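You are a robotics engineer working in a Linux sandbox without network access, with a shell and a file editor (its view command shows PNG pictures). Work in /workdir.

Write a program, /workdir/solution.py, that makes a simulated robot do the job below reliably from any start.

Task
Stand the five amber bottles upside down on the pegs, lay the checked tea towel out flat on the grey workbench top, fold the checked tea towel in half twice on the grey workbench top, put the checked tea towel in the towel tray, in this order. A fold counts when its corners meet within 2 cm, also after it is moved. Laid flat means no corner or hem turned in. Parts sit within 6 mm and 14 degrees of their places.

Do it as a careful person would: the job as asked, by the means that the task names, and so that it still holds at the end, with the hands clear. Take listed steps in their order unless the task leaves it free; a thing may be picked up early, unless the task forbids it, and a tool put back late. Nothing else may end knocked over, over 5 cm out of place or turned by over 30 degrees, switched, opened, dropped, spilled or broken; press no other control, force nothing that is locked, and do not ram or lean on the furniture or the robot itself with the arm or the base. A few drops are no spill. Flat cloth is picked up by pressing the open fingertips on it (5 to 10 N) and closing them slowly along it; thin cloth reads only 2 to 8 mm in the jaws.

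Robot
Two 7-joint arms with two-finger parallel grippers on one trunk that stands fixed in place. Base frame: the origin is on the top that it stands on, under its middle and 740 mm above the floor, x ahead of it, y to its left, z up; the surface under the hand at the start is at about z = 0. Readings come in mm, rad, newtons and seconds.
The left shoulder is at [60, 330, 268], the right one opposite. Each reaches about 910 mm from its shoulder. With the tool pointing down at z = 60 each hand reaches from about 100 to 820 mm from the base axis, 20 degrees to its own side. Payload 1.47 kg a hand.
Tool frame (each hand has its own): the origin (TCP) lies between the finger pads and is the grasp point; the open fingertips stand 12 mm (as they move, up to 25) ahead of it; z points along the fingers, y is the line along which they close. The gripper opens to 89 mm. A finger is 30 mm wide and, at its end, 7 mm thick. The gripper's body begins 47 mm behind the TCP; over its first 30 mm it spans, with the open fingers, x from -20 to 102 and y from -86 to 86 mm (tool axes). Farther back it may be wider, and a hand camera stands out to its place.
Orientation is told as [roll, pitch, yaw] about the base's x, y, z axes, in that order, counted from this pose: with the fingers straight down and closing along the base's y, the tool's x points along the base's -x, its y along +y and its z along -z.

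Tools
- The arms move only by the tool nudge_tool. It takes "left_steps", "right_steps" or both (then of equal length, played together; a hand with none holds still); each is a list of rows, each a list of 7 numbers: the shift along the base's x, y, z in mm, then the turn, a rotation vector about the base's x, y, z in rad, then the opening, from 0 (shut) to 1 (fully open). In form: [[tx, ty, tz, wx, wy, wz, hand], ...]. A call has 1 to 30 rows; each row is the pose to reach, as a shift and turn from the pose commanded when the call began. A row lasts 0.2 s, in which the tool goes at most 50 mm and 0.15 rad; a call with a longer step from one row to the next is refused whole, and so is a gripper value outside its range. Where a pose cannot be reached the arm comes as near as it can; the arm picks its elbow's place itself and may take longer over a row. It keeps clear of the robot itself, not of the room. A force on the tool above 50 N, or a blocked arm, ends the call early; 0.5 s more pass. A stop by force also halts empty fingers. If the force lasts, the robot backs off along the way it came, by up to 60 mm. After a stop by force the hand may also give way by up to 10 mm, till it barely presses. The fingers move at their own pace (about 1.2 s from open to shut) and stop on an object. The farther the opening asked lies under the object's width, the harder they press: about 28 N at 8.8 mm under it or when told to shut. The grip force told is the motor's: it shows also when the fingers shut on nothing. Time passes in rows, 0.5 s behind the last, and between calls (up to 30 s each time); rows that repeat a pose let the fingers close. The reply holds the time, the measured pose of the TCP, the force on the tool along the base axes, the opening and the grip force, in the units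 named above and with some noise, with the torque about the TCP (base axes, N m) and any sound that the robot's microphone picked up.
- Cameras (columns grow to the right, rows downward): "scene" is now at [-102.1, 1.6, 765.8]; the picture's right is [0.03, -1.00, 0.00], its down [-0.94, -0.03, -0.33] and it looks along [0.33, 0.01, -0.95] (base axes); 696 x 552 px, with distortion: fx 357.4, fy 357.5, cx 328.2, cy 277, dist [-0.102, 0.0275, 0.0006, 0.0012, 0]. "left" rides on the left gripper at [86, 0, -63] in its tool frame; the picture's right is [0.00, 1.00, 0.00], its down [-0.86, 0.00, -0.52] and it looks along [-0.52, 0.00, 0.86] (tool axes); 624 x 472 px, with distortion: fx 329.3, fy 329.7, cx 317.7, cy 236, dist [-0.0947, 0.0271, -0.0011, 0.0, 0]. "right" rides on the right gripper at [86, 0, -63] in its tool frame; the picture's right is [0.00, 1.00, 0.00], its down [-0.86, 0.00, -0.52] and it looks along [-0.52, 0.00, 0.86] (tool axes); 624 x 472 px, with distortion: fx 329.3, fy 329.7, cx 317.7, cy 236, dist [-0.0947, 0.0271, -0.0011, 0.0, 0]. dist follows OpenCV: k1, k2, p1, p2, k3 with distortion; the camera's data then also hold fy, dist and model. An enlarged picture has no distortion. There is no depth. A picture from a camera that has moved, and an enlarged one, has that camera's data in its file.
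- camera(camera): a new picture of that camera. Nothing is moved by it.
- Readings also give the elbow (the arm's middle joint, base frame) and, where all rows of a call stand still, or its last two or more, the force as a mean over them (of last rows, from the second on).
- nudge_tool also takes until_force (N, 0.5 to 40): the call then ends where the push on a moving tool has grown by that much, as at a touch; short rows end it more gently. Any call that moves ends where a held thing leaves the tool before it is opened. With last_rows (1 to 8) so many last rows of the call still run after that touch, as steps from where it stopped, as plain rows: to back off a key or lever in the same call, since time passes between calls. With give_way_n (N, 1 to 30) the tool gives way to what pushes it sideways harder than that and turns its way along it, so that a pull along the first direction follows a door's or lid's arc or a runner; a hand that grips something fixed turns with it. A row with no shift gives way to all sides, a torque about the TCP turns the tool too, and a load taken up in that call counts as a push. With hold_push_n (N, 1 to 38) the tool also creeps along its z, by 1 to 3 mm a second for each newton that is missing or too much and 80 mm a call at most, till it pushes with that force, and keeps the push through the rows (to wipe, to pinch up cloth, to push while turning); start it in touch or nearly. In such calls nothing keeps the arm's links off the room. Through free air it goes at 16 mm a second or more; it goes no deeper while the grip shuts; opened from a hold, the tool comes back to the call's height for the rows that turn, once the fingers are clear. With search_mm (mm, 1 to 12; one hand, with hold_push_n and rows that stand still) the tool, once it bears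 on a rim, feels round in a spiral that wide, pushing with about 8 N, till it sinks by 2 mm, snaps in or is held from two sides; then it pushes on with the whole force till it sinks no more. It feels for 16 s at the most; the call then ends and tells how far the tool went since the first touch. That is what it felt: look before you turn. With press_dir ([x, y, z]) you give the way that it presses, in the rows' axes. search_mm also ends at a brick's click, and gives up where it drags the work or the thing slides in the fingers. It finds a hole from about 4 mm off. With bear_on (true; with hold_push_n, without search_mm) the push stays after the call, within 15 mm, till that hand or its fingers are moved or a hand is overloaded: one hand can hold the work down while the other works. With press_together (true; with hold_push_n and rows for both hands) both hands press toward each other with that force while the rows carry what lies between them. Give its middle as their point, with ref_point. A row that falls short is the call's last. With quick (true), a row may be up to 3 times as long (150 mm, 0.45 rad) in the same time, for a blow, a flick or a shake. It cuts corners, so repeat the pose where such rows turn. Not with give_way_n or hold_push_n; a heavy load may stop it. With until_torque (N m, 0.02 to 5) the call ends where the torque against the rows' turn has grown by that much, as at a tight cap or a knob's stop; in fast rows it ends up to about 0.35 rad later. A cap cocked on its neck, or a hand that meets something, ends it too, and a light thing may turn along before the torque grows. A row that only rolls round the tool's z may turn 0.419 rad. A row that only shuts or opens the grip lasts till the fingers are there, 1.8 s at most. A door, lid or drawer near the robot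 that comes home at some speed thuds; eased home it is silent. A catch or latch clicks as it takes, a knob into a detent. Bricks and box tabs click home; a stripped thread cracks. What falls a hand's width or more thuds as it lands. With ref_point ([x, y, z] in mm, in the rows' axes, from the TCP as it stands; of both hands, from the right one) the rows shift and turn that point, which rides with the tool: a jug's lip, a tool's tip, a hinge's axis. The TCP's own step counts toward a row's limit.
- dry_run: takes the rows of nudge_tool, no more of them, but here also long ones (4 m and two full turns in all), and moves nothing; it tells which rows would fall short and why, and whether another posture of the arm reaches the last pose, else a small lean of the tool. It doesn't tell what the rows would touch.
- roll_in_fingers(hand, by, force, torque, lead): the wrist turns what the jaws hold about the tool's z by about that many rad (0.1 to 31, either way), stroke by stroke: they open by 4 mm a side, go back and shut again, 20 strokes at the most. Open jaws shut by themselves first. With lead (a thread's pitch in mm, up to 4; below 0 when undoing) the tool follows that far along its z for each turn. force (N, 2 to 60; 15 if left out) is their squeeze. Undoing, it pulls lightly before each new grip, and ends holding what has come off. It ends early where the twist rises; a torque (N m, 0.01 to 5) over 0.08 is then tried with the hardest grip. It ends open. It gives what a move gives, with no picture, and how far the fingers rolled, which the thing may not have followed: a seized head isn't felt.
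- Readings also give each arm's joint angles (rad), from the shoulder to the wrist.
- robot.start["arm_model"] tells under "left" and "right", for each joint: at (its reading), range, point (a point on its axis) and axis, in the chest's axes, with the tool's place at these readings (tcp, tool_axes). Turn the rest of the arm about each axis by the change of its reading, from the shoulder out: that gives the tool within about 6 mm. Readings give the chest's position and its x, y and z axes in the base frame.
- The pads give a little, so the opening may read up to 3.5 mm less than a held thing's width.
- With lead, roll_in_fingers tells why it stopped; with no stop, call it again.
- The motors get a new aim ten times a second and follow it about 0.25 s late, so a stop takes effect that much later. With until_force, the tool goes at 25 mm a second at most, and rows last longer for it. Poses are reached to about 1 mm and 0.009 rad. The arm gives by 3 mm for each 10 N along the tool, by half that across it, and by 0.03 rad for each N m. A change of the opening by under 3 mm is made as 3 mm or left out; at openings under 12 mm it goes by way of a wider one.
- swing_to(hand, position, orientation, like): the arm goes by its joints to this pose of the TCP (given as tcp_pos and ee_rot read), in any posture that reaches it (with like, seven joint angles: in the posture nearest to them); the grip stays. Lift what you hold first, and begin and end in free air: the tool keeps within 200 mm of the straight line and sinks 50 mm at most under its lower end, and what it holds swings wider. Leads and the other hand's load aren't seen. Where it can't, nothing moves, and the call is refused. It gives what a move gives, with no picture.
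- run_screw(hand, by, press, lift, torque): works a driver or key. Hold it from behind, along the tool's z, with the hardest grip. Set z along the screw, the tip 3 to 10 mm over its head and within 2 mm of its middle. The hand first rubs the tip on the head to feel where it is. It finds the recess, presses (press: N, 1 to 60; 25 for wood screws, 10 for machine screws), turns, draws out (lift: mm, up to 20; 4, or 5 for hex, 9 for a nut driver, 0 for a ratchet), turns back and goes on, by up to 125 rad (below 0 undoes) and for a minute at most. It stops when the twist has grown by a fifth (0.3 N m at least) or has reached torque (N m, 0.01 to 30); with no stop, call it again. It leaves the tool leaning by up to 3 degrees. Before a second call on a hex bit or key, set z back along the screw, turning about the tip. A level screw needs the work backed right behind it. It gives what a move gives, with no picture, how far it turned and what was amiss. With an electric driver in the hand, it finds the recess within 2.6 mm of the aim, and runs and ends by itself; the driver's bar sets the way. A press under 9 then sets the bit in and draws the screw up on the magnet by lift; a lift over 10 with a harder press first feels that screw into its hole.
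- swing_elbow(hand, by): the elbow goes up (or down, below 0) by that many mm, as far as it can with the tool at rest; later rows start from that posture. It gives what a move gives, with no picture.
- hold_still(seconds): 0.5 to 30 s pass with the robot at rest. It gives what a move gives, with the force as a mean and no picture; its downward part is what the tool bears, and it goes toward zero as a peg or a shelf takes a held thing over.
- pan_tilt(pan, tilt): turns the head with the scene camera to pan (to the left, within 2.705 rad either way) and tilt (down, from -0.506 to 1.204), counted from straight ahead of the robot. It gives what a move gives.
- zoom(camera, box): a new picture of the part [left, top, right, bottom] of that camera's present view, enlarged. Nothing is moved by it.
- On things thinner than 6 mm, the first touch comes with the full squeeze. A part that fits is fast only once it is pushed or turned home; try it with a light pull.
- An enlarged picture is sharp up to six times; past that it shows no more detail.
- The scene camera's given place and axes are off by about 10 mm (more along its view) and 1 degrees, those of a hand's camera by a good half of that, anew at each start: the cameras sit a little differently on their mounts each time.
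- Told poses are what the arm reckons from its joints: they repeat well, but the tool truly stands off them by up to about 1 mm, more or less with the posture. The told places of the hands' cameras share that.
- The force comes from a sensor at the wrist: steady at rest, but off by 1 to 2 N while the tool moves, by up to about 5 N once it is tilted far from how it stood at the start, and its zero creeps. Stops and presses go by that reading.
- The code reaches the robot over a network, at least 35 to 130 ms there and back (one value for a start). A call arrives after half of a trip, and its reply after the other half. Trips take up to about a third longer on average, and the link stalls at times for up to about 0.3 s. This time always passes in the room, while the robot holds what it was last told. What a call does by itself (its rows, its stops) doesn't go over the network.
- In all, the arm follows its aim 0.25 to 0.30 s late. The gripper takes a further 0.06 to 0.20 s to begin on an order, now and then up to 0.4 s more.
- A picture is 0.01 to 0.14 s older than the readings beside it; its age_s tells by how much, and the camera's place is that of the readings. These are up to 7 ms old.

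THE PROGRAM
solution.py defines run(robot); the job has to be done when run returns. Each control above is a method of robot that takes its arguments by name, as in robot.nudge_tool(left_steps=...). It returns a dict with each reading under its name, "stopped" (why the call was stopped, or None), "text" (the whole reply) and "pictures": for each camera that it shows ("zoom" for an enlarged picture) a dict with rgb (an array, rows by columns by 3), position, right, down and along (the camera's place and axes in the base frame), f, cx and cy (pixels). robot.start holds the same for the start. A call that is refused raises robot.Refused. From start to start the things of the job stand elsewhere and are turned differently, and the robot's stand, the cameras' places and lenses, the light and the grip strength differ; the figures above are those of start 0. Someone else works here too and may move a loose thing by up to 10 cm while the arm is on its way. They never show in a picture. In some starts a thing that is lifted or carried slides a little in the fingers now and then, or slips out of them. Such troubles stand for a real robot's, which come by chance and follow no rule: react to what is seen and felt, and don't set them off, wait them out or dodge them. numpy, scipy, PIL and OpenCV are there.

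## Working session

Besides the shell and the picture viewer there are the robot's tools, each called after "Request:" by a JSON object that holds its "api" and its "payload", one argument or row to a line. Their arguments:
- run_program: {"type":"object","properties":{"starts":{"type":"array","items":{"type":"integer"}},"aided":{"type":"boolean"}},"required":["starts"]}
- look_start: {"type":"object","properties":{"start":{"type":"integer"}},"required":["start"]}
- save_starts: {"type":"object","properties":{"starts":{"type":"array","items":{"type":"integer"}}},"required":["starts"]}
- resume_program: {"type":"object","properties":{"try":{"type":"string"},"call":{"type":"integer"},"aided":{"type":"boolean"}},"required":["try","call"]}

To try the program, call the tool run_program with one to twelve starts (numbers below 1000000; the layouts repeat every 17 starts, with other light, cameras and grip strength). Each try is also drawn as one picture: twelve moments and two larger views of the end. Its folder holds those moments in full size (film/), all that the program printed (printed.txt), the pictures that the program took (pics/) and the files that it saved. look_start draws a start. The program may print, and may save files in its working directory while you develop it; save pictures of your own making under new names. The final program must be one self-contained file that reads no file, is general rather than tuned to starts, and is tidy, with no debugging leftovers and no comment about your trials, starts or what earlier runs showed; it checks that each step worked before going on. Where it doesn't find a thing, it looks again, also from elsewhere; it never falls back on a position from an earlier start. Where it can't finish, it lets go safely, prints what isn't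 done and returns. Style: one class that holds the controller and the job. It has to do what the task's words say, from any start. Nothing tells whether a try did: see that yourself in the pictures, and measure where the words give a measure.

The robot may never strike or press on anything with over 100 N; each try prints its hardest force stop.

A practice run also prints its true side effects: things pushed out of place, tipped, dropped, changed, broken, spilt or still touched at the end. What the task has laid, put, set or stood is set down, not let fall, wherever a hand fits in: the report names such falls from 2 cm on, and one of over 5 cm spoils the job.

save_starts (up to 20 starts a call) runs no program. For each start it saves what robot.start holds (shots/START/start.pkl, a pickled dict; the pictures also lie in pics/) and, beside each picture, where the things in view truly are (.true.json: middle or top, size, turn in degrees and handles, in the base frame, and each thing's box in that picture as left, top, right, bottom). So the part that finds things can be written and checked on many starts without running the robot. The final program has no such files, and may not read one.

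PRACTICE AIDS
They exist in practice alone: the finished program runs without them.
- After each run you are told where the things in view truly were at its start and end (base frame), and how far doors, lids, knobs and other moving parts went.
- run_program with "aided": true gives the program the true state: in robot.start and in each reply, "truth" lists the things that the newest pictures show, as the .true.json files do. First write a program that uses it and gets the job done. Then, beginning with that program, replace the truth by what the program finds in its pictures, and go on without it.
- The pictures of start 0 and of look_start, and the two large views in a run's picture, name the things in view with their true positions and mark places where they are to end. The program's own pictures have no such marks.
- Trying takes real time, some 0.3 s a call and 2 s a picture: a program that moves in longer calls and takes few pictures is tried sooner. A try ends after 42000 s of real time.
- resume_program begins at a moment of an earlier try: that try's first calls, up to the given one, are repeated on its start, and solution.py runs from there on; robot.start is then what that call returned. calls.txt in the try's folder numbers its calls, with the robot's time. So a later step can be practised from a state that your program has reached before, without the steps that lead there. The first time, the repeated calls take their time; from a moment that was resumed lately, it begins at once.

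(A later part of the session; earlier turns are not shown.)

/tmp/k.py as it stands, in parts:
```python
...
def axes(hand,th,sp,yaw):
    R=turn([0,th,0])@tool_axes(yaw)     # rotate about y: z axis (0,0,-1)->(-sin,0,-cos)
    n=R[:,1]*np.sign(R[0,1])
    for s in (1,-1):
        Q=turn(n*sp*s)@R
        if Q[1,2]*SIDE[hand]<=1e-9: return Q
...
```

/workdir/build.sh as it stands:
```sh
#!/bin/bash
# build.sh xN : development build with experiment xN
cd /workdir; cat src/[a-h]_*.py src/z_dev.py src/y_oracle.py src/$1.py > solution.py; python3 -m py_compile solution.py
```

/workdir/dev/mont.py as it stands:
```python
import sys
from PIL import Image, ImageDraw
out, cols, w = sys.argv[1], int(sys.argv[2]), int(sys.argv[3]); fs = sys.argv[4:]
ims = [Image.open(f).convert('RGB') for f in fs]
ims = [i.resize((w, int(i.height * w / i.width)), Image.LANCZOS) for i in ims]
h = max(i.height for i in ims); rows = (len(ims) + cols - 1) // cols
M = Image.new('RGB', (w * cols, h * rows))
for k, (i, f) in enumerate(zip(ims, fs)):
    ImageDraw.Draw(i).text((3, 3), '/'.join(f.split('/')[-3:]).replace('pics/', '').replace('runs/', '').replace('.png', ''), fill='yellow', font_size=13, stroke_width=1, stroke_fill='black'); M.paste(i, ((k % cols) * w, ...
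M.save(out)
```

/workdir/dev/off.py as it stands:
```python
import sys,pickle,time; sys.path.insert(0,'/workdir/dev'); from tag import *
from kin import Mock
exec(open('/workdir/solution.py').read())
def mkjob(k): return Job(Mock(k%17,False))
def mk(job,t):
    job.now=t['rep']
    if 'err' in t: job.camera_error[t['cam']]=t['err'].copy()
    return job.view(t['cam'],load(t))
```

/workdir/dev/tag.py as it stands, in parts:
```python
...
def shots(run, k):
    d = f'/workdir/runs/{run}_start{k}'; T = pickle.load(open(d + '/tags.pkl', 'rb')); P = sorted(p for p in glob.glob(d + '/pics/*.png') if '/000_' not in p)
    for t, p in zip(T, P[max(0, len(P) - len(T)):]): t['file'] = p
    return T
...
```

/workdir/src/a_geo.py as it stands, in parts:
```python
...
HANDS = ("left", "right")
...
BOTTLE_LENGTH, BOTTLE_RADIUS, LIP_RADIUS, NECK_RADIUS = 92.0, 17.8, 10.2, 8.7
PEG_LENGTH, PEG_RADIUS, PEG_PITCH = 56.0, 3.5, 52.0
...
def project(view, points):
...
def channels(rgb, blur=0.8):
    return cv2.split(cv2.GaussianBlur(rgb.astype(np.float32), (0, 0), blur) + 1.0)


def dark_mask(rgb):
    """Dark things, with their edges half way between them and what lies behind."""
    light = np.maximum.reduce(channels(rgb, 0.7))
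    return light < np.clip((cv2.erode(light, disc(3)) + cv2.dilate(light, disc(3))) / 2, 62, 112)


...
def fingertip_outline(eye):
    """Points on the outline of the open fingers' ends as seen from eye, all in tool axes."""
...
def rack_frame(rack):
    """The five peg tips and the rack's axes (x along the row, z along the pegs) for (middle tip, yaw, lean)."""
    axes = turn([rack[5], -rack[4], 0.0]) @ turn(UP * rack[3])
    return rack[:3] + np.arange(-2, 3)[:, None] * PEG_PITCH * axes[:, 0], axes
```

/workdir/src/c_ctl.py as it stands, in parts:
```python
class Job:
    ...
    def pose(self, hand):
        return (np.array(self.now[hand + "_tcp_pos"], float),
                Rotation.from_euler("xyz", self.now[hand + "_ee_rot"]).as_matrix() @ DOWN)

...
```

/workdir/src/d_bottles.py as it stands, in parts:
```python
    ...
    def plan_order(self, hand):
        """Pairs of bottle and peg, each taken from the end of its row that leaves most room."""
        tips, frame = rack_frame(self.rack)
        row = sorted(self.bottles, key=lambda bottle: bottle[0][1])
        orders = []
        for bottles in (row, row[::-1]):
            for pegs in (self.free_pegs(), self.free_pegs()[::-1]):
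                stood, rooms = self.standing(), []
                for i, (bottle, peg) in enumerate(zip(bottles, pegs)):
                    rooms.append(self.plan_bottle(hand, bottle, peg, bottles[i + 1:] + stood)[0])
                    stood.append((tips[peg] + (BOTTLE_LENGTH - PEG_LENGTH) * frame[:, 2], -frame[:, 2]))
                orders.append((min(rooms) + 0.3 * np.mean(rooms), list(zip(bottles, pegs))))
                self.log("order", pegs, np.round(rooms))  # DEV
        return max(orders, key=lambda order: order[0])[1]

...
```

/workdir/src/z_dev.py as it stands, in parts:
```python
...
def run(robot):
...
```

Request:
{"api": "run_program", "payload": {
  "starts": [20,27,21,29,18,25,23,32,33,17,28,30],
  "aided": true
}}

```text
start 20: the program ran to its end; ended at 33 s after 28 calls; force stops 0; side effects: none; picture: runs/021_start20/film.png
truly, at the start (base frame, mm): draining rack middle [264.0, -240.0, 52.0], turned 164.0 degrees; amber bottle middle [453.0, -377.0, 27.0], turned 87.0 degrees; amber bottle middle [456.0, -322.0, 27.0], turned 87.0 degrees; amber bottle middle [459.0, -270.0, 27.0], turned 87.0 degrees; amber bottle middle [462.0, -218.0, 27.0], turned 87.0 degrees; amber bottle middle [465.0, -169.0, 27.0], turned 87.0 degrees; checked tea towel middle [261.0, 110.0, 19.0], its own corners [[270.0, -32.0, 1.0], [325.0, 89.0, 2.0], [210.0, 199.0, 1.0], [190.0, 66.0, 1.0]], 27% lying open; grey workbench top top [123.0, 28.0, 0.0], turned 90.0 degrees; towel tray top [324.0, 399.0, 4.0], turned 91.0 degrees; rinsing board middle [385.0, -267.0, 8.0], turned 87.0 degrees; towel tray middle [324.0, 399.0, 13.0], turned 91.0 degrees
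truly, at the end (base frame, mm): draining rack middle [264.0, -240.0, 52.0], turned 164.0 degrees; amber bottle middle [453.0, -377.0, 27.0], turned 87.0 degrees; amber bottle middle [456.0, -322.0, 27.0], turned 87.0 degrees; amber bottle middle [459.0, -270.0, 27.0], turned 87.0 degrees; amber bottle middle [462.0, -218.0, 27.0], turned 87.0 degrees; amber bottle middle [465.0, -169.0, 27.0], turned 87.0 degrees; checked tea towel middle [261.0, 110.0, 19.0], its own corners [[270.0, -32.0, 1.0], [325.0, 89.0, 2.0], [210.0, 199.0, 1.0], [190.0, 66.0, 1.0]], 27% lying open; grey workbench top top [123.0, 28.0, 0.0], turned 90.0 degrees; towel tray top [324.0, 399.0, 4.0], turned 91.0 degrees; rinsing board middle [385.0, -267.0, 8.0], turned 87.0 degrees; towel tray middle [324.0, 399.0, 13.0], turned 91.0 degrees; painted t-shirt middle [160.0, -556.0, 32.0], its own corners (two of the hem, then the upper outer ends) [[239.0, -552.0, 1.0], [167.0, -560.0, 1.0], [111.0, -458.0, 1.0], [215.0, -633.0, 1.0]], the middle of its top edge [76.0, -534.0, 5.0], 21% lying open
                                                                            ~~~~~~~~~~~~~^^
  File "solution.py", line 524, in standing
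    tips, frame = rack_frame(self.rack)
                  ~~~~~~~~~~^^^^^^^^^^^
  File "solution.py", line 220, in rack_frame
    axes = turn([rack[5], -rack[4], 0.0]) @ turn(UP * rack[3])
                 ~~~~^^^
TypeError: 'NoneType' object is not subscriptable

start 27: the program ran to its end; ended at 33 s after 28 calls; force stops 0; side effects: none; picture: runs/021_start27/film.png
truly, at the start (base frame, mm): draining rack middle [226.0, -207.0, 52.0], turned -173.0 degrees; amber bottle middle [418.0, -381.0, 27.0], turned 87.0 degrees; amber bottle middle [421.0, -326.0, 27.0], turned 87.0 degrees; amber bottle middle [423.0, -274.0, 27.0], turned 87.0 degrees; amber bottle middle [426.0, -222.0, 27.0], turned 87.0 degrees; amber bottle middle [428.0, -173.0, 27.0], turned 87.0 degrees; checked tea towel middle [263.0, 109.0, 22.0], its own corners [[271.0, -31.0, 1.0], [325.0, 91.0, 2.0], [214.0, 199.0, 14.0], [201.0, 62.0, 1.0]], 26% lying open; grey workbench top top [123.0, 28.0, 0.0], turned 90.0 degrees; towel tray top [340.0, 331.0, 4.0], turned 102.0 degrees; rinsing board middle [349.0, -272.0, 8.0], turned 87.0 degrees; towel tray middle [340.0, 331.0, 13.0], turned 102.0 degrees
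truly, at the end (base frame, mm): draining rack middle [226.0, -207.0, 52.0], turned -173.0 degrees; amber bottle middle [418.0, -381.0, 27.0], turned 87.0 degrees; amber bottle middle [421.0, -326.0, 27.0], turned 87.0 degrees; amber bottle middle [423.0, -274.0, 27.0], turned 87.0 degrees; amber bottle middle [426.0, -222.0, 27.0], turned 87.0 degrees; amber bottle middle [428.0, -173.0, 27.0], turned 87.0 degrees; checked tea towel middle [263.0, 109.0, 22.0], its own corners [[271.0, -31.0, 1.0], [325.0, 91.0, 2.0], [214.0, 199.0, 14.0], [201.0, 62.0, 1.0]], 26% lying open; grey workbench top top [123.0, 28.0, 0.0], turned 90.0 degrees; towel tray top [340.0, 331.0, 4.0], turned 102.0 degrees; rinsing board middle [349.0, -272.0, 8.0], turned 87.0 degrees; towel tray middle [340.0, 331.0, 13.0], turned 102.0 degrees; painted t-shirt middle [160.0, -556.0, 32.0], its own corners (two of the hem, then the upper outer ends) [[239.0, -552.0, 1.0], [167.0, -560.0, 1.0], [111.0, -458.0, 1.0], [215.0, -633.0, 1.0]], the middle of its top edge [76.0, -534.0, 5.0], 21% lying open
                                                                            ~~~~~~~~~~~~~^^
  File "solution.py", line 524, in standing
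    tips, frame = rack_frame(self.rack)
                  ~~~~~~~~~~^^^^^^^^^^^
  File "solution.py", line 220, in rack_frame
    axes = turn([rack[5], -rack[4], 0.0]) @ turn(UP * rack[3])
                 ~~~~^^^
TypeError: 'NoneType' object is not subscriptable

start 21: the program ran to its end; ended at 35 s after 30 calls; force stops 0; side effects: none; picture: runs/021_start21/film.png
truly, at the start (base frame, mm): draining rack middle [242.0, -185.0, 52.0], turned -79.0 degrees; amber bottle middle [372.0, -376.0, 27.0], turned 81.0 degrees; amber bottle middle [381.0, -322.0, 27.0], turned 81.0 degrees; amber bottle middle [389.0, -270.0, 27.0], turned 81.0 degrees; amber bottle middle [398.0, -219.0, 27.0], turned 81.0 degrees; amber bottle middle [405.0, -171.0, 27.0], turned 81.0 degrees; checked tea towel middle [261.0, 110.0, 19.0], its own corners [[270.0, -32.0, 1.0], [325.0, 89.0, 2.0], [211.0, 198.0, 1.0], [188.0, 65.0, 2.0]], 27% lying open; grey workbench top top [123.0, 28.0, 0.0], turned 90.0 degrees; towel tray top [313.0, 382.0, 4.0], turned 101.0 degrees; rinsing board middle [316.0, -260.0, 8.0], turned 81.0 degrees; towel tray middle [313.0, 382.0, 13.0], turned 101.0 degrees
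truly, at the end (base frame, mm): draining rack middle [242.0, -185.0, 52.0], turned -79.0 degrees; amber bottle middle [372.0, -376.0, 27.0], turned 81.0 degrees; amber bottle middle [381.0, -322.0, 27.0], turned 81.0 degrees; amber bottle middle [389.0, -270.0, 27.0], turned 81.0 degrees; amber bottle middle [398.0, -219.0, 27.0], turned 81.0 degrees; amber bottle middle [405.0, -171.0, 27.0], turned 81.0 degrees; checked tea towel middle [261.0, 110.0, 19.0], its own corners [[270.0, -32.0, 1.0], [325.0, 89.0, 2.0], [211.0, 198.0, 1.0], [188.0, 65.0, 2.0]], 27% lying open; grey workbench top top [123.0, 28.0, 0.0], turned 90.0 degrees; towel tray top [313.0, 382.0, 4.0], turned 101.0 degrees; rinsing board middle [316.0, -260.0, 8.0], turned 81.0 degrees; towel tray middle [313.0, 382.0, 13.0], turned 101.0 degrees
                                                                            ~~~~~~~~~~~~~^^
  File "solution.py", line 524, in standing
    tips, frame = rack_frame(self.rack)
                  ~~~~~~~~~~^^^^^^^^^^^
  File "solution.py", line 220, in rack_frame
    axes = turn([rack[5], -rack[4], 0.0]) @ turn(UP * rack[3])
                 ~~~~^^^
TypeError: 'NoneType' object is not subscriptable

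start 29: the program ran to its end; ended at 33 s after 28 calls; force stops 0; side effects: none; picture: runs/021_start29/film.png
truly, at the start (base frame, mm): draining rack middle [369.0, -359.0, 52.0], turned -86.0 degrees; amber bottle middle [464.0, -373.0, 27.0], turned 94.0 degrees; amber bottle middle [460.0, -318.0, 27.0], turned 94.0 degrees; amber bottle middle [457.0, -266.0, 27.0], turned 94.0 degrees; amber bottle middle [453.0, -214.0, 27.0], turned 94.0 degrees; amber bottle middle [450.0, -165.0, 27.0], turned 94.0 degrees; checked tea towel middle [261.0, 110.0, 19.0], its own corners [[270.0, -32.0, 1.0], [325.0, 89.0, 2.0], [210.0, 199.0, 1.0], [189.0, 67.0, 1.0]], 27% lying open; grey workbench top top [123.0, 28.0, 0.0], turned 90.0 degrees; towel tray top [354.0, 383.0, 4.0], turned 95.0 degrees; rinsing board middle [383.0, -272.0, 8.0], turned 94.0 degrees; towel tray middle [354.0, 383.0, 13.0], turned 95.0 degrees
truly, at the end (base frame, mm): draining rack middle [369.0, -359.0, 52.0], turned -86.0 degrees; amber bottle middle [464.0, -373.0, 27.0], turned 94.0 degrees; amber bottle middle [460.0, -318.0, 27.0], turned 94.0 degrees; amber bottle middle [457.0, -266.0, 27.0], turned 94.0 degrees; amber bottle middle [453.0, -214.0, 27.0], turned 94.0 degrees; amber bottle middle [450.0, -165.0, 27.0], turned 94.0 degrees; checked tea towel middle [261.0, 110.0, 19.0], its own corners [[270.0, -32.0, 1.0], [325.0, 89.0, 2.0], [210.0, 199.0, 1.0], [189.0, 67.0, 1.0]], 27% lying open; grey workbench top top [123.0, 28.0, 0.0], turned 90.0 degrees; towel tray top [354.0, 383.0, 4.0], turned 95.0 degrees; rinsing board middle [383.0, -272.0, 8.0], turned 94.0 degrees; towel tray middle [354.0, 383.0, 13.0], turned 95.0 degrees;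 painted t-shirt middle [160.0, -556.0, 32.0], its own corners (two of the hem, then the upper outer ends) [[239.0, -552.0, 1.0], [167.0, -560.0, 1.0], [111.0, -458.0, 1.0], [215.0, -633.0, 1.0]], the middle of its top edge [76.0, -534.0, 5.0], 21% lying open
                                                                            ~~~~~~~~~~~~~^^
  File "solution.py", line 524, in standing
    tips, frame = rack_frame(self.rack)
                  ~~~~~~~~~~^^^^^^^^^^^
  File "solution.py", line 220, in rack_frame
    axes = turn([rack[5], -rack[4], 0.0]) @ turn(UP * rack[3])
                 ~~~~^^^
TypeError: 'NoneType' object is not subscriptable

start 18: the program ran to its end; ended at 34 s after 28 calls; force stops 0; side effects: none; picture: runs/021_start18/film.png
truly, at the start (base frame, mm): draining rack middle [242.0, -357.0, 49.0], turned -90.0 degrees; amber bottle middle [464.0, -487.0, 27.0], turned 91.0 degrees; amber bottle middle [462.0, -432.0, 27.0], turned 91.0 degrees; amber bottle middle [461.0, -380.0, 27.0], turned 91.0 degrees; amber bottle middle [460.0, -328.0, 27.0], turned 91.0 degrees; amber bottle middle [459.0, -279.0, 27.0], turned 91.0 degrees; checked tea towel middle [263.0, 8.0, 21.0], its own corners [[270.0, -131.0, 1.0], [324.0, -11.0, 2.0], [210.0, 95.0, 1.0], [187.0, -40.0, 6.0]], 25% lying open; grey workbench top top [123.0, -72.0, 0.0], turned 90.0 degrees; towel tray top [302.0, 237.0, 4.0], turned 82.0 degrees; rinsing board middle [387.0, -383.0, 8.0], turned 91.0 degrees; painted t-shirt middle [160.0, -656.0, 32.0], its own corners (two of the hem, then the upper outer ends) [[239.0, -652.0, 1.0], [167.0, -660.0, 1.0], [111.0, -558.0, 1.0], [215.0, -733.0, 1.0]], the middle of its top edge [76.0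, -634.0, 5.0], 21% lying open; towel tray middle [302.0, 237.0, 13.0], turned 82.0 degrees
truly, at the end (base frame, mm): draining rack middle [242.0, -357.0, 49.0], turned -90.0 degrees; amber bottle middle [464.0, -487.0, 27.0], turned 91.0 degrees; amber bottle middle [462.0, -432.0, 27.0], turned 91.0 degrees; amber bottle middle [461.0, -380.0, 27.0], turned 91.0 degrees; amber bottle middle [460.0, -328.0, 27.0], turned 91.0 degrees; amber bottle middle [459.0, -279.0, 27.0], turned 91.0 degrees; checked tea towel middle [263.0, 8.0, 21.0], its own corners [[270.0, -131.0, 1.0], [324.0, -11.0, 2.0], [210.0, 95.0, 1.0], [187.0, -40.0, 6.0]], 25% lying open; grey workbench top top [123.0, -72.0, 0.0], turned 90.0 degrees; towel tray top [302.0, 237.0, 4.0], turned 82.0 degrees; rinsing board middle [387.0, -383.0, 8.0], turned 91.0 degrees; towel tray middle [302.0, 237.0, 13.0], turned 82.0 degrees; painted t-shirt middle [160.0, -656.0, 32.0], its own corners (two of the hem, then the upper outer ends) [[239.0, -652.0, 1.0], [167.0, -660.0, 1.0], [111.0, -558.0, 1.0], [215.0, -733.0, 1.0]], the middle of its top edge [76.0, -634.0, 5.0], 21% lying open
                                                                            ~~~~~~~~~~~~~^^
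  File "solution.py", line 524, in standing
    tips, frame = rack_frame(self.rack)
                  ~~~~~~~~~~^^^^^^^^^^^
  File "solution.py", line 220, in rack_frame
    axes = turn([rack[5], -rack[4], 0.0]) @ turn(UP * rack[3])
                 ~~~~^^^
TypeError: 'NoneType' object is not subscriptable

start 25: the program ran to its end; ended at 34 s after 28 calls; force stops 0; side effects: none; picture: runs/021_start25/film.png
truly, at the start (base frame, mm): draining rack middle [240.0, -384.0, 50.0], turned -96.0 degrees; amber bottle middle [453.0, -493.0, 27.0], turned 91.0 degrees; amber bottle middle [452.0, -438.0, 27.0], turned 91.0 degrees; amber bottle middle [451.0, -386.0, 27.0], turned 91.0 degrees; amber bottle middle [450.0, -334.0, 27.0], turned 91.0 degrees; amber bottle middle [449.0, -285.0, 27.0], turned 91.0 degrees; checked tea towel middle [261.0, 10.0, 19.0], its own corners [[270.0, -132.0, 1.0], [325.0, -11.0, 2.0], [210.0, 99.0, 1.0], [189.0, -33.0, 1.0]], 27% lying open; grey workbench top top [123.0, -72.0, 0.0], turned 90.0 degrees; towel tray top [307.0, 286.0, 4.0], turned 85.0 degrees; rinsing board middle [377.0, -389.0, 8.0], turned 91.0 degrees; painted t-shirt middle [160.0, -656.0, 32.0], its own corners (two of the hem, then the upper outer ends) [[239.0, -652.0, 1.0], [167.0, -660.0, 1.0], [111.0, -558.0, 1.0], [215.0, -733.0, 1.0]], the middle of its top edge [76.0, -634.0, 5.0], 21% lying open
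truly, at the end (base frame, mm): draining rack middle [240.0, -384.0, 50.0], turned -96.0 degrees; amber bottle middle [453.0, -493.0, 27.0], turned 91.0 degrees; amber bottle middle [452.0, -438.0, 27.0], turned 91.0 degrees; amber bottle middle [451.0, -386.0, 27.0], turned 91.0 degrees; amber bottle middle [450.0, -334.0, 27.0], turned 91.0 degrees; amber bottle middle [449.0, -285.0, 27.0], turned 91.0 degrees; checked tea towel middle [261.0, 10.0, 19.0], its own corners [[270.0, -132.0, 1.0], [325.0, -11.0, 2.0], [210.0, 99.0, 1.0], [189.0, -33.0, 1.0]], 27% lying open; grey workbench top top [123.0, -72.0, 0.0], turned 90.0 degrees; towel tray top [307.0, 286.0, 4.0], turned 85.0 degrees; rinsing board middle [377.0, -389.0, 8.0], turned 91.0 degrees; towel tray middle [307.0, 286.0, 13.0], turned 85.0 degrees; painted t-shirt middle [160.0, -656.0, 32.0], its own corners (two of the hem, then the upper outer ends) [[239.0, -652.0, 1.0], [167.0, -660.0, 1.0], [111.0, -558.0, 1.0], [215.0, -733.0, 1.0]], the middle of its top edge [76.0, -634.0, 5.0], 21% lying open
                                                                            ~~~~~~~~~~~~~^^
  File "solution.py", line 524, in standing
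    tips, frame = rack_frame(self.rack)
                  ~~~~~~~~~~^^^^^^^^^^^
  File "solution.py", line 220, in rack_frame
    axes = turn([rack[5], -rack[4], 0.0]) @ turn(UP * rack[3])
                 ~~~~^^^
TypeError: 'NoneType' object is not subscriptable

start 23: the program ran to its end; ended at 33 s after 28 calls; force stops 0; side effects: none; picture: runs/021_start23/film.png
truly, at the start (base frame, mm): draining rack middle [248.0, -208.0, 52.0], turned 81.0 degrees; amber bottle middle [425.0, -388.0, 27.0], turned 88.0 degrees; amber bottle middle [427.0, -333.0, 27.0], turned 88.0 degrees; amber bottle middle [429.0, -281.0, 27.0], turned 88.0 degrees; amber bottle middle [431.0, -229.0, 27.0], turned 88.0 degrees; amber bottle middle [433.0, -180.0, 27.0], turned 88.0 degrees; checked tea towel middle [265.0, 106.0, 23.0], its own corners [[269.0, -32.0, 1.0], [325.0, 91.0, 2.0], [207.0, 201.0, 16.0], [185.0, 74.0, 1.0]], 22% lying open; grey workbench top top [123.0, 28.0, 0.0], turned 90.0 degrees; towel tray top [311.0, 337.0, 4.0], turned 99.0 degrees; towel tray middle [311.0, 337.0, 13.0], turned 99.0 degrees; rinsing board middle [355.0, -279.0, 8.0], turned 88.0 degrees
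truly, at the end (base frame, mm): draining rack middle [248.0, -208.0, 52.0], turned 81.0 degrees; amber bottle middle [425.0, -388.0, 27.0], turned 88.0 degrees; amber bottle middle [427.0, -333.0, 27.0], turned 88.0 degrees; amber bottle middle [429.0, -281.0, 27.0], turned 88.0 degrees; amber bottle middle [431.0, -229.0, 27.0], turned 88.0 degrees; amber bottle middle [433.0, -180.0, 27.0], turned 88.0 degrees; checked tea towel middle [265.0, 106.0, 23.0], its own corners [[269.0, -32.0, 1.0], [325.0, 91.0, 2.0], [207.0, 201.0, 16.0], [185.0, 74.0, 1.0]], 22% lying open; grey workbench top top [123.0, 28.0, 0.0], turned 90.0 degrees; towel tray top [311.0, 337.0, 4.0], turned 99.0 degrees; rinsing board middle [355.0, -279.0, 8.0], turned 88.0 degrees; towel tray middle [311.0, 337.0, 13.0], turned 99.0 degrees; painted t-shirt middle [160.0, -556.0, 32.0], its own corners (two of the hem, then the upper outer ends) [[239.0, -552.0, 1.0], [167.0, -560.0, 1.0], [111.0, -458.0, 1.0], [215.0, -633.0, 1.0]], the middle of its top edge [76.0, -534.0, 5.0], 21% lying open
                                                                            ~~~~~~~~~~~~~^^
  File "solution.py", line 524, in standing
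    tips, frame = rack_frame(self.rack)
                  ~~~~~~~~~~^^^^^^^^^^^
  File "solution.py", line 220, in rack_frame
    axes = turn([rack[5], -rack[4], 0.0]) @ turn(UP * rack[3])
                 ~~~~^^^
TypeError: 'NoneType' object is not subscriptable

start 32: the program ran to its end; ended at 32 s after 28 calls; force stops 0; side effects: none; picture: runs/021_start32/film.png
truly, at the start (base frame, mm): draining rack middle [237.0, -182.0, 52.0], turned 78.0 degrees; amber bottle middle [440.0, -367.0, 27.0], turned 100.0 degrees; amber bottle middle [431.0, -312.0, 27.0], turned 100.0 degrees; amber bottle middle [422.0, -261.0, 27.0], turned 100.0 degrees; amber bottle middle [414.0, -210.0, 27.0], turned 100.0 degrees; amber bottle middle [405.0, -162.0, 27.0], turned 100.0 degrees; checked tea towel middle [261.0, 110.0, 19.0], its own corners [[270.0, -32.0, 1.0], [325.0, 89.0, 2.0], [210.0, 199.0, 1.0], [189.0, 67.0, 1.0]], 27% lying open; grey workbench top top [123.0, 28.0, 0.0], turned 90.0 degrees; towel tray top [361.0, 438.0, 4.0], turned 88.0 degrees; rinsing board middle [350.0, -275.0, 8.0], turned 100.0 degrees; towel tray middle [361.0, 438.0, 13.0], turned 88.0 degrees
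truly, at the end (base frame, mm): draining rack middle [237.0, -182.0, 52.0], turned 78.0 degrees; amber bottle middle [440.0, -367.0, 27.0], turned 100.0 degrees; amber bottle middle [431.0, -312.0, 27.0], turned 100.0 degrees; amber bottle middle [422.0, -261.0, 27.0], turned 100.0 degrees; amber bottle middle [414.0, -210.0, 27.0], turned 100.0 degrees; amber bottle middle [405.0, -162.0, 27.0], turned 100.0 degrees; checked tea towel middle [261.0, 110.0, 19.0], its own corners [[270.0, -32.0, 1.0], [325.0, 89.0, 2.0], [210.0, 199.0, 1.0], [189.0, 67.0, 1.0]], 27% lying open; grey workbench top top [123.0, 28.0, 0.0], turned 90.0 degrees; towel tray top [361.0, 438.0, 4.0], turned 88.0 degrees; rinsing board middle [350.0, -275.0, 8.0], turned 100.0 degrees; towel tray middle [361.0, 438.0, 13.0], turned 88.0 degrees
                                                                            ~~~~~~~~~~~~~^^
  File "solution.py", line 524, in standing
    tips, frame = rack_frame(self.rack)
                  ~~~~~~~~~~^^^^^^^^^^^
  File "solution.py", line 220, in rack_frame
    axes = turn([rack[5], -rack[4], 0.0]) @ turn(UP * rack[3])
                 ~~~~^^^
TypeError: 'NoneType' object is not subscriptable

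start 33: the program ran to its end; ended at 35 s after 28 calls; force stops 0; side effects: none; picture: runs/021_start33/film.png
truly, at the start (base frame, mm): draining rack middle [256.0, -252.0, 52.0], turned 101.0 degrees; amber bottle middle [413.0, -369.0, 27.0], turned 82.0 degrees; amber bottle middle [421.0, -315.0, 27.0], turned 82.0 degrees; amber bottle middle [429.0, -263.0, 27.0], turned 82.0 degrees; amber bottle middle [436.0, -212.0, 27.0], turned 82.0 degrees; amber bottle middle [443.0, -163.0, 27.0], turned 82.0 degrees; checked tea towel middle [261.0, 110.0, 19.0], its own corners [[270.0, -32.0, 1.0], [325.0, 89.0, 2.0], [210.0, 199.0, 1.0], [190.0, 66.0, 1.0]], 27% lying open; grey workbench top top [123.0, 28.0, 0.0], turned 90.0 degrees; towel tray top [328.0, 350.0, 4.0], turned 79.0 degrees; rinsing board middle [355.0, -254.0, 8.0], turned 82.0 degrees; towel tray middle [328.0, 350.0, 13.0], turned 79.0 degrees
truly, at the end (base frame, mm): draining rack middle [256.0, -252.0, 52.0], turned 101.0 degrees; amber bottle middle [413.0, -369.0, 27.0], turned 82.0 degrees; amber bottle middle [421.0, -315.0, 27.0], turned 82.0 degrees; amber bottle middle [429.0, -263.0, 27.0], turned 82.0 degrees; amber bottle middle [436.0, -212.0, 27.0], turned 82.0 degrees; amber bottle middle [443.0, -163.0, 27.0], turned 82.0 degrees; checked tea towel middle [261.0, 110.0, 19.0], its own corners [[270.0, -32.0, 1.0], [325.0, 89.0, 2.0], [210.0, 199.0, 1.0], [190.0, 66.0, 1.0]], 27% lying open; grey workbench top top [123.0, 28.0, 0.0], turned 90.0 degrees; towel tray top [328.0, 350.0, 4.0], turned 79.0 degrees; rinsing board middle [355.0, -254.0, 8.0], turned 82.0 degrees; towel tray middle [328.0, 350.0, 13.0], turned 79.0 degrees;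 painted t-shirt middle [160.0, -556.0, 32.0], its own corners (two of the hem, then the upper outer ends) [[239.0, -552.0, 1.0], [167.0, -560.0, 1.0], [111.0, -458.0, 1.0], [215.0, -633.0, 1.0]], the middle of its top edge [76.0, -534.0, 5.0], 21% lying open
                                                                            ~~~~~~~~~~~~~^^
  File "solution.py", line 524, in standing
    tips, frame = rack_frame(self.rack)
                  ~~~~~~~~~~^^^^^^^^^^^
  File "solution.py", line 220, in rack_frame
    axes = turn([rack[5], -rack[4], 0.0]) @ turn(UP * rack[3])
                 ~~~~^^^
TypeError: 'NoneType' object is not subscriptable

start 17: the program ran to its end; ended at 34 s after 28 calls; force stops 0; side effects: none; picture: runs/021_start17/film.png
truly, at the start (base frame, mm): draining rack middle [277.0, -320.0, 52.0], turned -101.0 degrees; amber bottle middle [452.0, -396.0, 27.0], turned 91.0 degrees; amber bottle middle [451.0, -341.0, 27.0], turned 91.0 degrees; amber bottle middle [450.0, -289.0, 27.0], turned 91.0 degrees; amber bottle middle [449.0, -237.0, 27.0], turned 91.0 degrees; amber bottle middle [448.0, -188.0, 27.0], turned 91.0 degrees; checked tea towel middle [263.0, 110.0, 23.0], its own corners [[270.0, -31.0, 1.0], [325.0, 90.0, 2.0], [213.0, 196.0, 16.0], [191.0, 89.0, 1.0]], 26% lying open; grey workbench top top [123.0, 28.0, 0.0], turned 90.0 degrees; towel tray top [328.0, 337.0, 4.0], turned 106.0 degrees; rinsing board middle [376.0, -292.0, 8.0], turned 91.0 degrees; towel tray middle [328.0, 337.0, 13.0], turned 106.0 degrees
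truly, at the end (base frame, mm): draining rack middle [277.0, -320.0, 52.0], turned -101.0 degrees; amber bottle middle [452.0, -396.0, 27.0], turned 91.0 degrees; amber bottle middle [451.0, -341.0, 27.0], turned 91.0 degrees; amber bottle middle [450.0, -289.0, 27.0], turned 91.0 degrees; amber bottle middle [449.0, -237.0, 27.0], turned 91.0 degrees; amber bottle middle [448.0, -188.0, 27.0], turned 91.0 degrees; checked tea towel middle [263.0, 110.0, 23.0], its own corners [[270.0, -31.0, 1.0], [325.0, 90.0, 2.0], [213.0, 196.0, 16.0], [191.0, 89.0, 1.0]], 26% lying open; grey workbench top top [123.0, 28.0, 0.0], turned 90.0 degrees; towel tray top [328.0, 337.0, 4.0], turned 106.0 degrees; rinsing board middle [376.0, -292.0, 8.0], turned 91.0 degrees; towel tray middle [328.0, 337.0, 13.0], turned 106.0 degrees; painted t-shirt middle [160.0, -556.0, 32.0], its own corners (two of the hem, then the upper outer ends) [[239.0, -552.0, 1.0], [167.0, -560.0, 1.0], [111.0, -458.0, 1.0], [215.0, -633.0, 1.0]], the middle of its top edge [76.0, -534.0, 5.0], 21% lying open
                                                                            ~~~~~~~~~~~~~^^
  File "solution.py", line 524, in standing
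    tips, frame = rack_frame(self.rack)
                  ~~~~~~~~~~^^^^^^^^^^^
  File "solution.py", line 220, in rack_frame
    axes = turn([rack[5], -rack[4], 0.0]) @ turn(UP * rack[3])
                 ~~~~^^^
TypeError: 'NoneType' object is not subscriptable

start 28: the program ran to its end; ended at 32 s after 28 calls; force stops 0; side effects: none; picture: runs/021_start28/film.png
truly, at the start (base frame, mm): draining rack middle [240.0, -349.0, 52.0], turned 56.0 degrees; amber bottle middle [411.0, -487.0, 27.0], turned 78.0 degrees; amber bottle middle [422.0, -433.0, 27.0], turned 78.0 degrees; amber bottle middle [432.0, -382.0, 27.0], turned 78.0 degrees; amber bottle middle [443.0, -332.0, 27.0], turned 78.0 degrees; amber bottle middle [453.0, -284.0, 27.0], turned 78.0 degrees; checked tea towel middle [261.0, 10.0, 19.0], its own corners [[270.0, -132.0, 1.0], [325.0, -11.0, 2.0], [210.0, 98.0, 1.0], [189.0, -33.0, 1.0]], 27% lying open; grey workbench top top [123.0, -72.0, 0.0], turned 90.0 degrees; towel tray top [309.0, 267.0, 4.0], turned 91.0 degrees; painted t-shirt middle [160.0, -656.0, 32.0], its own corners (two of the hem, then the upper outer ends) [[239.0, -652.0, 1.0], [167.0, -660.0, 1.0], [111.0, -558.0, 1.0], [215.0, -733.0, 1.0]], the middle of its top edge [76.0, -634.0, 5.0], 21% lying open
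truly, at the end (base frame, mm): draining rack middle [240.0, -349.0, 52.0], turned 56.0 degrees; amber bottle middle [411.0, -487.0, 27.0], turned 78.0 degrees; amber bottle middle [422.0, -433.0, 27.0], turned 78.0 degrees; amber bottle middle [432.0, -382.0, 27.0], turned 78.0 degrees; amber bottle middle [443.0, -332.0, 27.0], turned 78.0 degrees; amber bottle middle [453.0, -284.0, 27.0], turned 78.0 degrees; checked tea towel middle [261.0, 10.0, 19.0], its own corners [[270.0, -132.0, 1.0], [325.0, -11.0, 2.0], [210.0, 98.0, 1.0], [189.0, -33.0, 1.0]], 27% lying open; grey workbench top top [123.0, -72.0, 0.0], turned 90.0 degrees; towel tray top [309.0, 267.0, 4.0], turned 91.0 degrees; rinsing board middle [360.0, -369.0, 8.0], turned 78.0 degrees; towel tray middle [309.0, 267.0, 13.0], turned 91.0 degrees; painted t-shirt middle [160.0, -656.0, 32.0], its own corners (two of the hem, then the upper outer ends) [[239.0, -652.0, 1.0], [167.0, -660.0, 1.0], [111.0, -558.0, 1.0], [215.0, -733.0, 1.0]], the middle of its top edge [76.0, -634.0, 5.0], 21% lying open
                                                                            ~~~~~~~~~~~~~^^
  File "solution.py", line 524, in standing
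    tips, frame = rack_frame(self.rack)
                  ~~~~~~~~~~^^^^^^^^^^^
  File "solution.py", line 220, in rack_frame
    axes = turn([rack[5], -rack[4], 0.0]) @ turn(UP * rack[3])
                 ~~~~^^^
TypeError: 'NoneType' object is not subscriptable

start 30: the program ran to its end; ended at 36 s after 30 calls; force stops 0; side effects: none; picture: runs/021_start30/film.png
truly, at the start (base frame, mm): draining rack middle [227.0, -244.0, 52.0], turned -95.0 degrees; amber bottle middle [378.0, -404.0, 27.0], turned 82.0 degrees; amber bottle middle [386.0, -350.0, 27.0], turned 82.0 degrees; amber bottle middle [393.0, -298.0, 27.0], turned 82.0 degrees; amber bottle middle [401.0, -247.0, 27.0], turned 82.0 degrees; amber bottle middle [407.0, -198.0, 27.0], turned 82.0 degrees; checked tea towel middle [261.0, 110.0, 19.0], its own corners [[270.0, -32.0, 1.0], [325.0, 89.0, 2.0], [210.0, 199.0, 1.0], [190.0, 66.0, 1.0]], 27% lying open; grey workbench top top [123.0, 28.0, 0.0], turned 90.0 degrees; towel tray top [345.0, 426.0, 4.0], turned 91.0 degrees; rinsing board middle [320.0, -289.0, 8.0], turned 82.0 degrees; towel tray middle [345.0, 426.0, 13.0], turned 91.0 degrees
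truly, at the end (base frame, mm): draining rack middle [227.0, -244.0, 52.0], turned -95.0 degrees; amber bottle middle [378.0, -404.0, 27.0], turned 82.0 degrees; amber bottle middle [386.0, -350.0, 27.0], turned 82.0 degrees; amber bottle middle [393.0, -298.0, 27.0], turned 82.0 degrees; amber bottle middle [401.0, -247.0, 27.0], turned 82.0 degrees; amber bottle middle [407.0, -198.0, 27.0], turned 82.0 degrees; checked tea towel middle [261.0, 110.0, 19.0], its own corners [[270.0, -32.0, 1.0], [325.0, 89.0, 2.0], [210.0, 199.0, 1.0], [190.0, 66.0, 1.0]], 27% lying open; grey workbench top top [123.0, 28.0, 0.0], turned 90.0 degrees; towel tray top [345.0, 426.0, 4.0], turned 91.0 degrees; rinsing board middle [320.0, -289.0, 8.0], turned 82.0 degrees; towel tray middle [345.0, 426.0, 13.0], turned 91.0 degrees; painted t-shirt middle [160.0, -556.0, 32.0], its own corners (two of the hem, then the upper outer ends) [[239.0, -552.0, 1.0], [167.0, -560.0, 1.0], [111.0, -458.0, 1.0], [215.0, -633.0, 1.0]], the middle of its top edge [76.0, -534.0, 5.0], 21% lying open
                                                                            ~~~~~~~~~~~~~^^
  File "solution.py", line 524, in standing
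    tips, frame = rack_frame(self.rack)
                  ~~~~~~~~~~^^^^^^^^^^^
  File "solution.py", line 220, in rack_frame
    axes = turn([rack[5], -rack[4], 0.0]) @ turn(UP * rack[3])
                 ~~~~^^^
TypeError: 'NoneType' object is not subscriptable
```

```bash
cd /workdir && python3 - <<'E'
p='src/d_bottles.py'; s=open(p).read()
s=s.replace('''        tips, frame = rack_frame(self.rack)
        return [(tips[peg] + (BOTTLE_LENGTH - PEG_LENGTH) * frame[:, 2], -frame[:, 2]) for peg in self.filled]
''','''        return [bottle_on_peg(self.rack, peg) for peg in self.filled]
''')
s=s.replace("stood.append((tips[peg] + (BOTTLE_LENGTH - PEG_LENGTH) * frame[:, 2], -frame[:, 2]))","stood.append(bottle_on_peg(self.rack, peg))")
s=s.replace('''        tips, frame = rack_frame(self.rack)
        row = sorted(''','''        row = sorted(''')
open(p,'w').write(s)
p='src/a_geo.py'; s=open(p).read()
s+='''

def bottle_on_peg(rack, peg):
    """The foot and axis of a bottle that stands upside down on this peg."""
    tips, frame = rack_frame(rack)
    return tips[peg] + (BOTTLE_LENGTH - PEG_LENGTH) * frame[:, 2], -frame[:, 2]
'''
open(p,'w').write(s)
E
./build.sh x1; grep -h "   head" runs/021_start*/log.txt; cat > /tmp/t.py <<'E'
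exec(open('/workdir/dev/off.py').read())
from PIL import Image
ims=[]
for k in (20,18):
    job=mkjob(k); T=shots('021',k); err=[t for t in T if t['tag']=='bench'][0]['err']
    for t,h in zip([t for t in T if t['tag']=='calibrate_head'][1:],HANDS*3):
        t['err']=err; v=mk(job,t); place,axes=job.pose(h)
        P=place + fingertip_outline((v["place"] - place) @ axes) @ axes.T
        im=v['rgb'].copy()
        for u in project(v,P): cv2.circle(im,tuple(np.round(u).astype(int)),1,(255,255,0),-1)
        f=f'/tmp/f{len(ims)}.png'; Image.fromarray(im).save(f); ims.append(f)
import subprocess; subprocess.run(['python3','dev/mont.py','/tmp/a.png','4','450',*ims])
E
python3 /tmp/t.py
```

```text
   head [2.04, -3.33, 2.94] [-14.6, 3.25, 0.17] 0.07 [0.26, 2.06]
   head [6.22, -0.28, 6.44] [3.06, 5.09, 18.52] 0.08 [0.34, 1.84]
   head [8.84, -6.25, -6.13] [9.36, 1.62, -2.0] 0.13 [0.46, 1.87]
   head [4.5, -5.61, 2.56] [8.54, 1.6, -4.79] 0.11 [0.41, 1.54]
   head [7.67, -10.02, -17.55] [-4.82, 12.27, -7.37] 0.12 [0.44, 1.87]
   head [-6.59, 4.77, 1.64] [7.01, 2.43, -5.79] 0.09 [0.37, 1.79]
   head [-7.71, 1.96, 9.2] [-9.64, 11.62, -5.64] 0.08 [0.36, 2.13]
   head [0.82, 7.41, -16.11] [5.88, 17.15, 13.91] 0.06 [0.31, 2.32]
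   head [1.61, -3.44, -10.23] [-18.45, 1.5, 2.75] 0.07 [0.47, 1.73]
   head [13.86, -0.68, 21.67] [-5.1, 0.67, 13.2] 0.12 [0.38, 1.82]
   head [0.13, -5.13, -4.72] [1.5, 1.79, -1.72] 0.12 [0.43, 1.73]
   head [17.08, -9.13, 3.86] [-20.94, 4.15, 17.91] -0.06 [0.45, 2.12]
```

View /tmp/a.png

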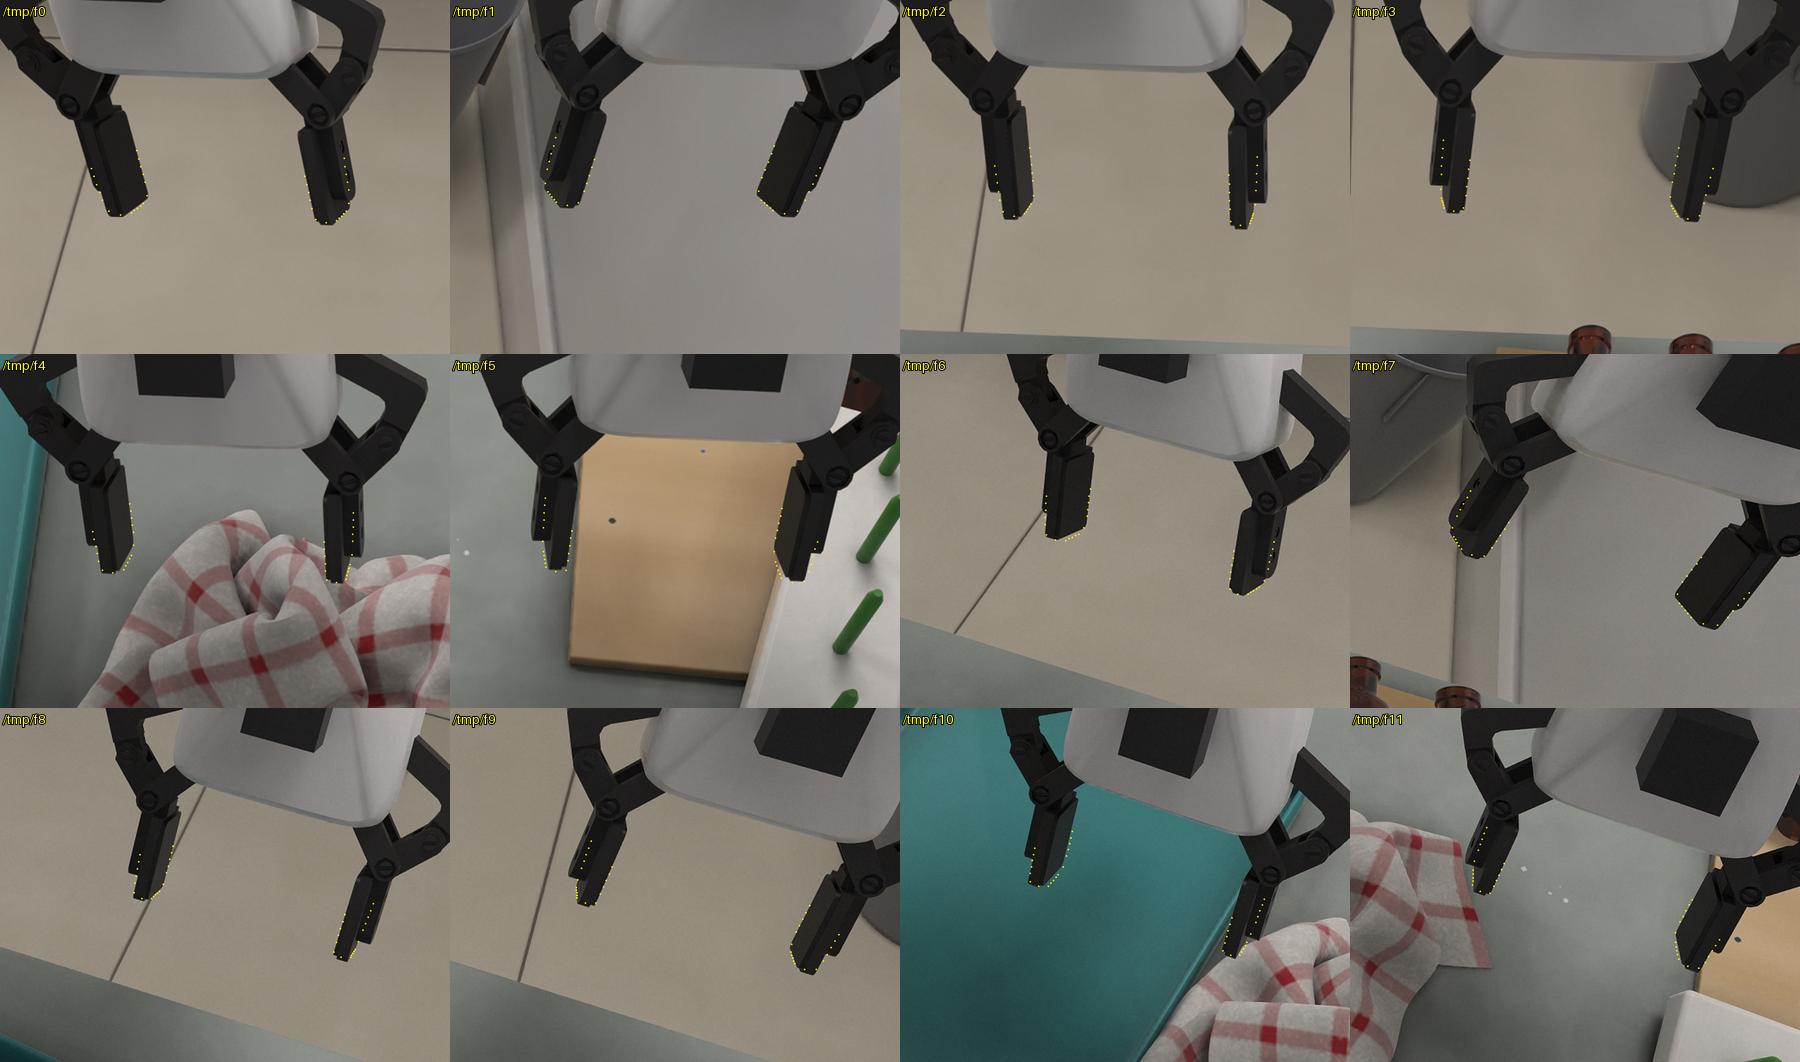

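```bash
cd /workdir && cat > /tmp/t.py <<'E'
exec(open('/workdir/dev/off.py').read())
from scipy.optimize import minimize
S=[]
for k in (20,18,29,33):
    job=mkjob(k); T=shots('021',k); err=[t for t in T if t['tag']=='bench'][0]['err']
    for t,h in list(zip([t for t in T if t['tag']=='calibrate_head'][1:],HANDS*3))[:4]:
        t['err']=err; v=mk(job,t); place,axes=job.pose(h)
        l=np.maximum.reduce(channels(v['rgb'],.6)); S.append((v,place,axes,dark_mask(v['rgb'])))
def draw(v,place,axes,p,side,off):
    t,a,b,c,b2,xw,ch=p
    pad=[(w*x,side*(44.4+f*t),z) for w in(1,-1) for f in(0,1) for x,z in((xw-ch,12),(xw,12-ch),(xw,-24))]
    br=[(w*a,side*(44.4+y),z) for w in(1,-1) for y,z in((1,c),(b,c),(1,-24),(b2,-24))]
    im=np.zeros(v['rgb'].shape[:2],np.uint8)
    for V in (pad,br):
        u=project(v,place+np.array(V)@axes.T)+off; cv2.fillConvexPoly(im,cv2.convexHull(np.round(u*16).astype(np.int32)),255,cv2.LINE_AA,4)
    return im/255.
def roi(v,place,axes,side):
    V=[(w*20,side*(44.4+y),z) for w in(1,-1) for y in(-6,22) for z in(18,-8)]
    im=np.zeros(v['rgb'].shape[:2],np.uint8); cv2.fillConvexPoly(im,cv2.convexHull(np.round(project(v,place+np.array(V)@axes.T)).astype(np.int32)),1); return im>0
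p=np.array([7,9,13,0,13,14.7,3.]); R={(i,s):roi(*S[i][:3],s) for i in range(len(S)) for s in(1,-1)}; off={i:np.zeros(2) for i in range(len(S))}
def cost1(i,p,o): return sum(np.abs(draw(*S[i][:3],p,s,o)-S[i][3])[R[i,s]].sum() for s in(1,-1))
for it in range(2):
    for i in off: off[i]=minimize(lambda o:cost1(i,p,o),off[i],method='Nelder-Mead',options=dict(initial_simplex=off[i]+np.array([[0,0],[2,0],[0,2]]),xatol=.1,fatol=3)).x
    r=minimize(lambda p:sum(cost1(i,p,off[i]) for i in off),p,method='Nelder-Mead',options=dict(initial_simplex=p+np.vstack([np.zeros(7),np.eye(7)*1.5]),maxfev=350)); p=r.x; print(p,r.fun/len(S))
print([o.round(1).tolist() for o in off.values()])
E
timeout 550 python3 /tmp/t.py
```

```text
[ 7.225  7.051 14.009  2.678 14.059 13.999  2.558] 1430.1897058823529
[ 7.258  7.253 13.927  2.776 14.055 13.998  2.143] 1391.3502450980393
[[0.6, 0.7], [-0.9, 1.5], [-0.6, 3.7], [0.9, 1.6], [1.0, -2.4], [-1.3, 1.0], [-0.3, 1.6], [-0.8, 2.7], [1.0, 1.6], [-1.5, 0.8], [0.1, 2.3], [-0.3, 2.1], [0.1, -1.5], [-0.5, 1.3], [1.1, 4.9], [-1.0, 2.2]]
```

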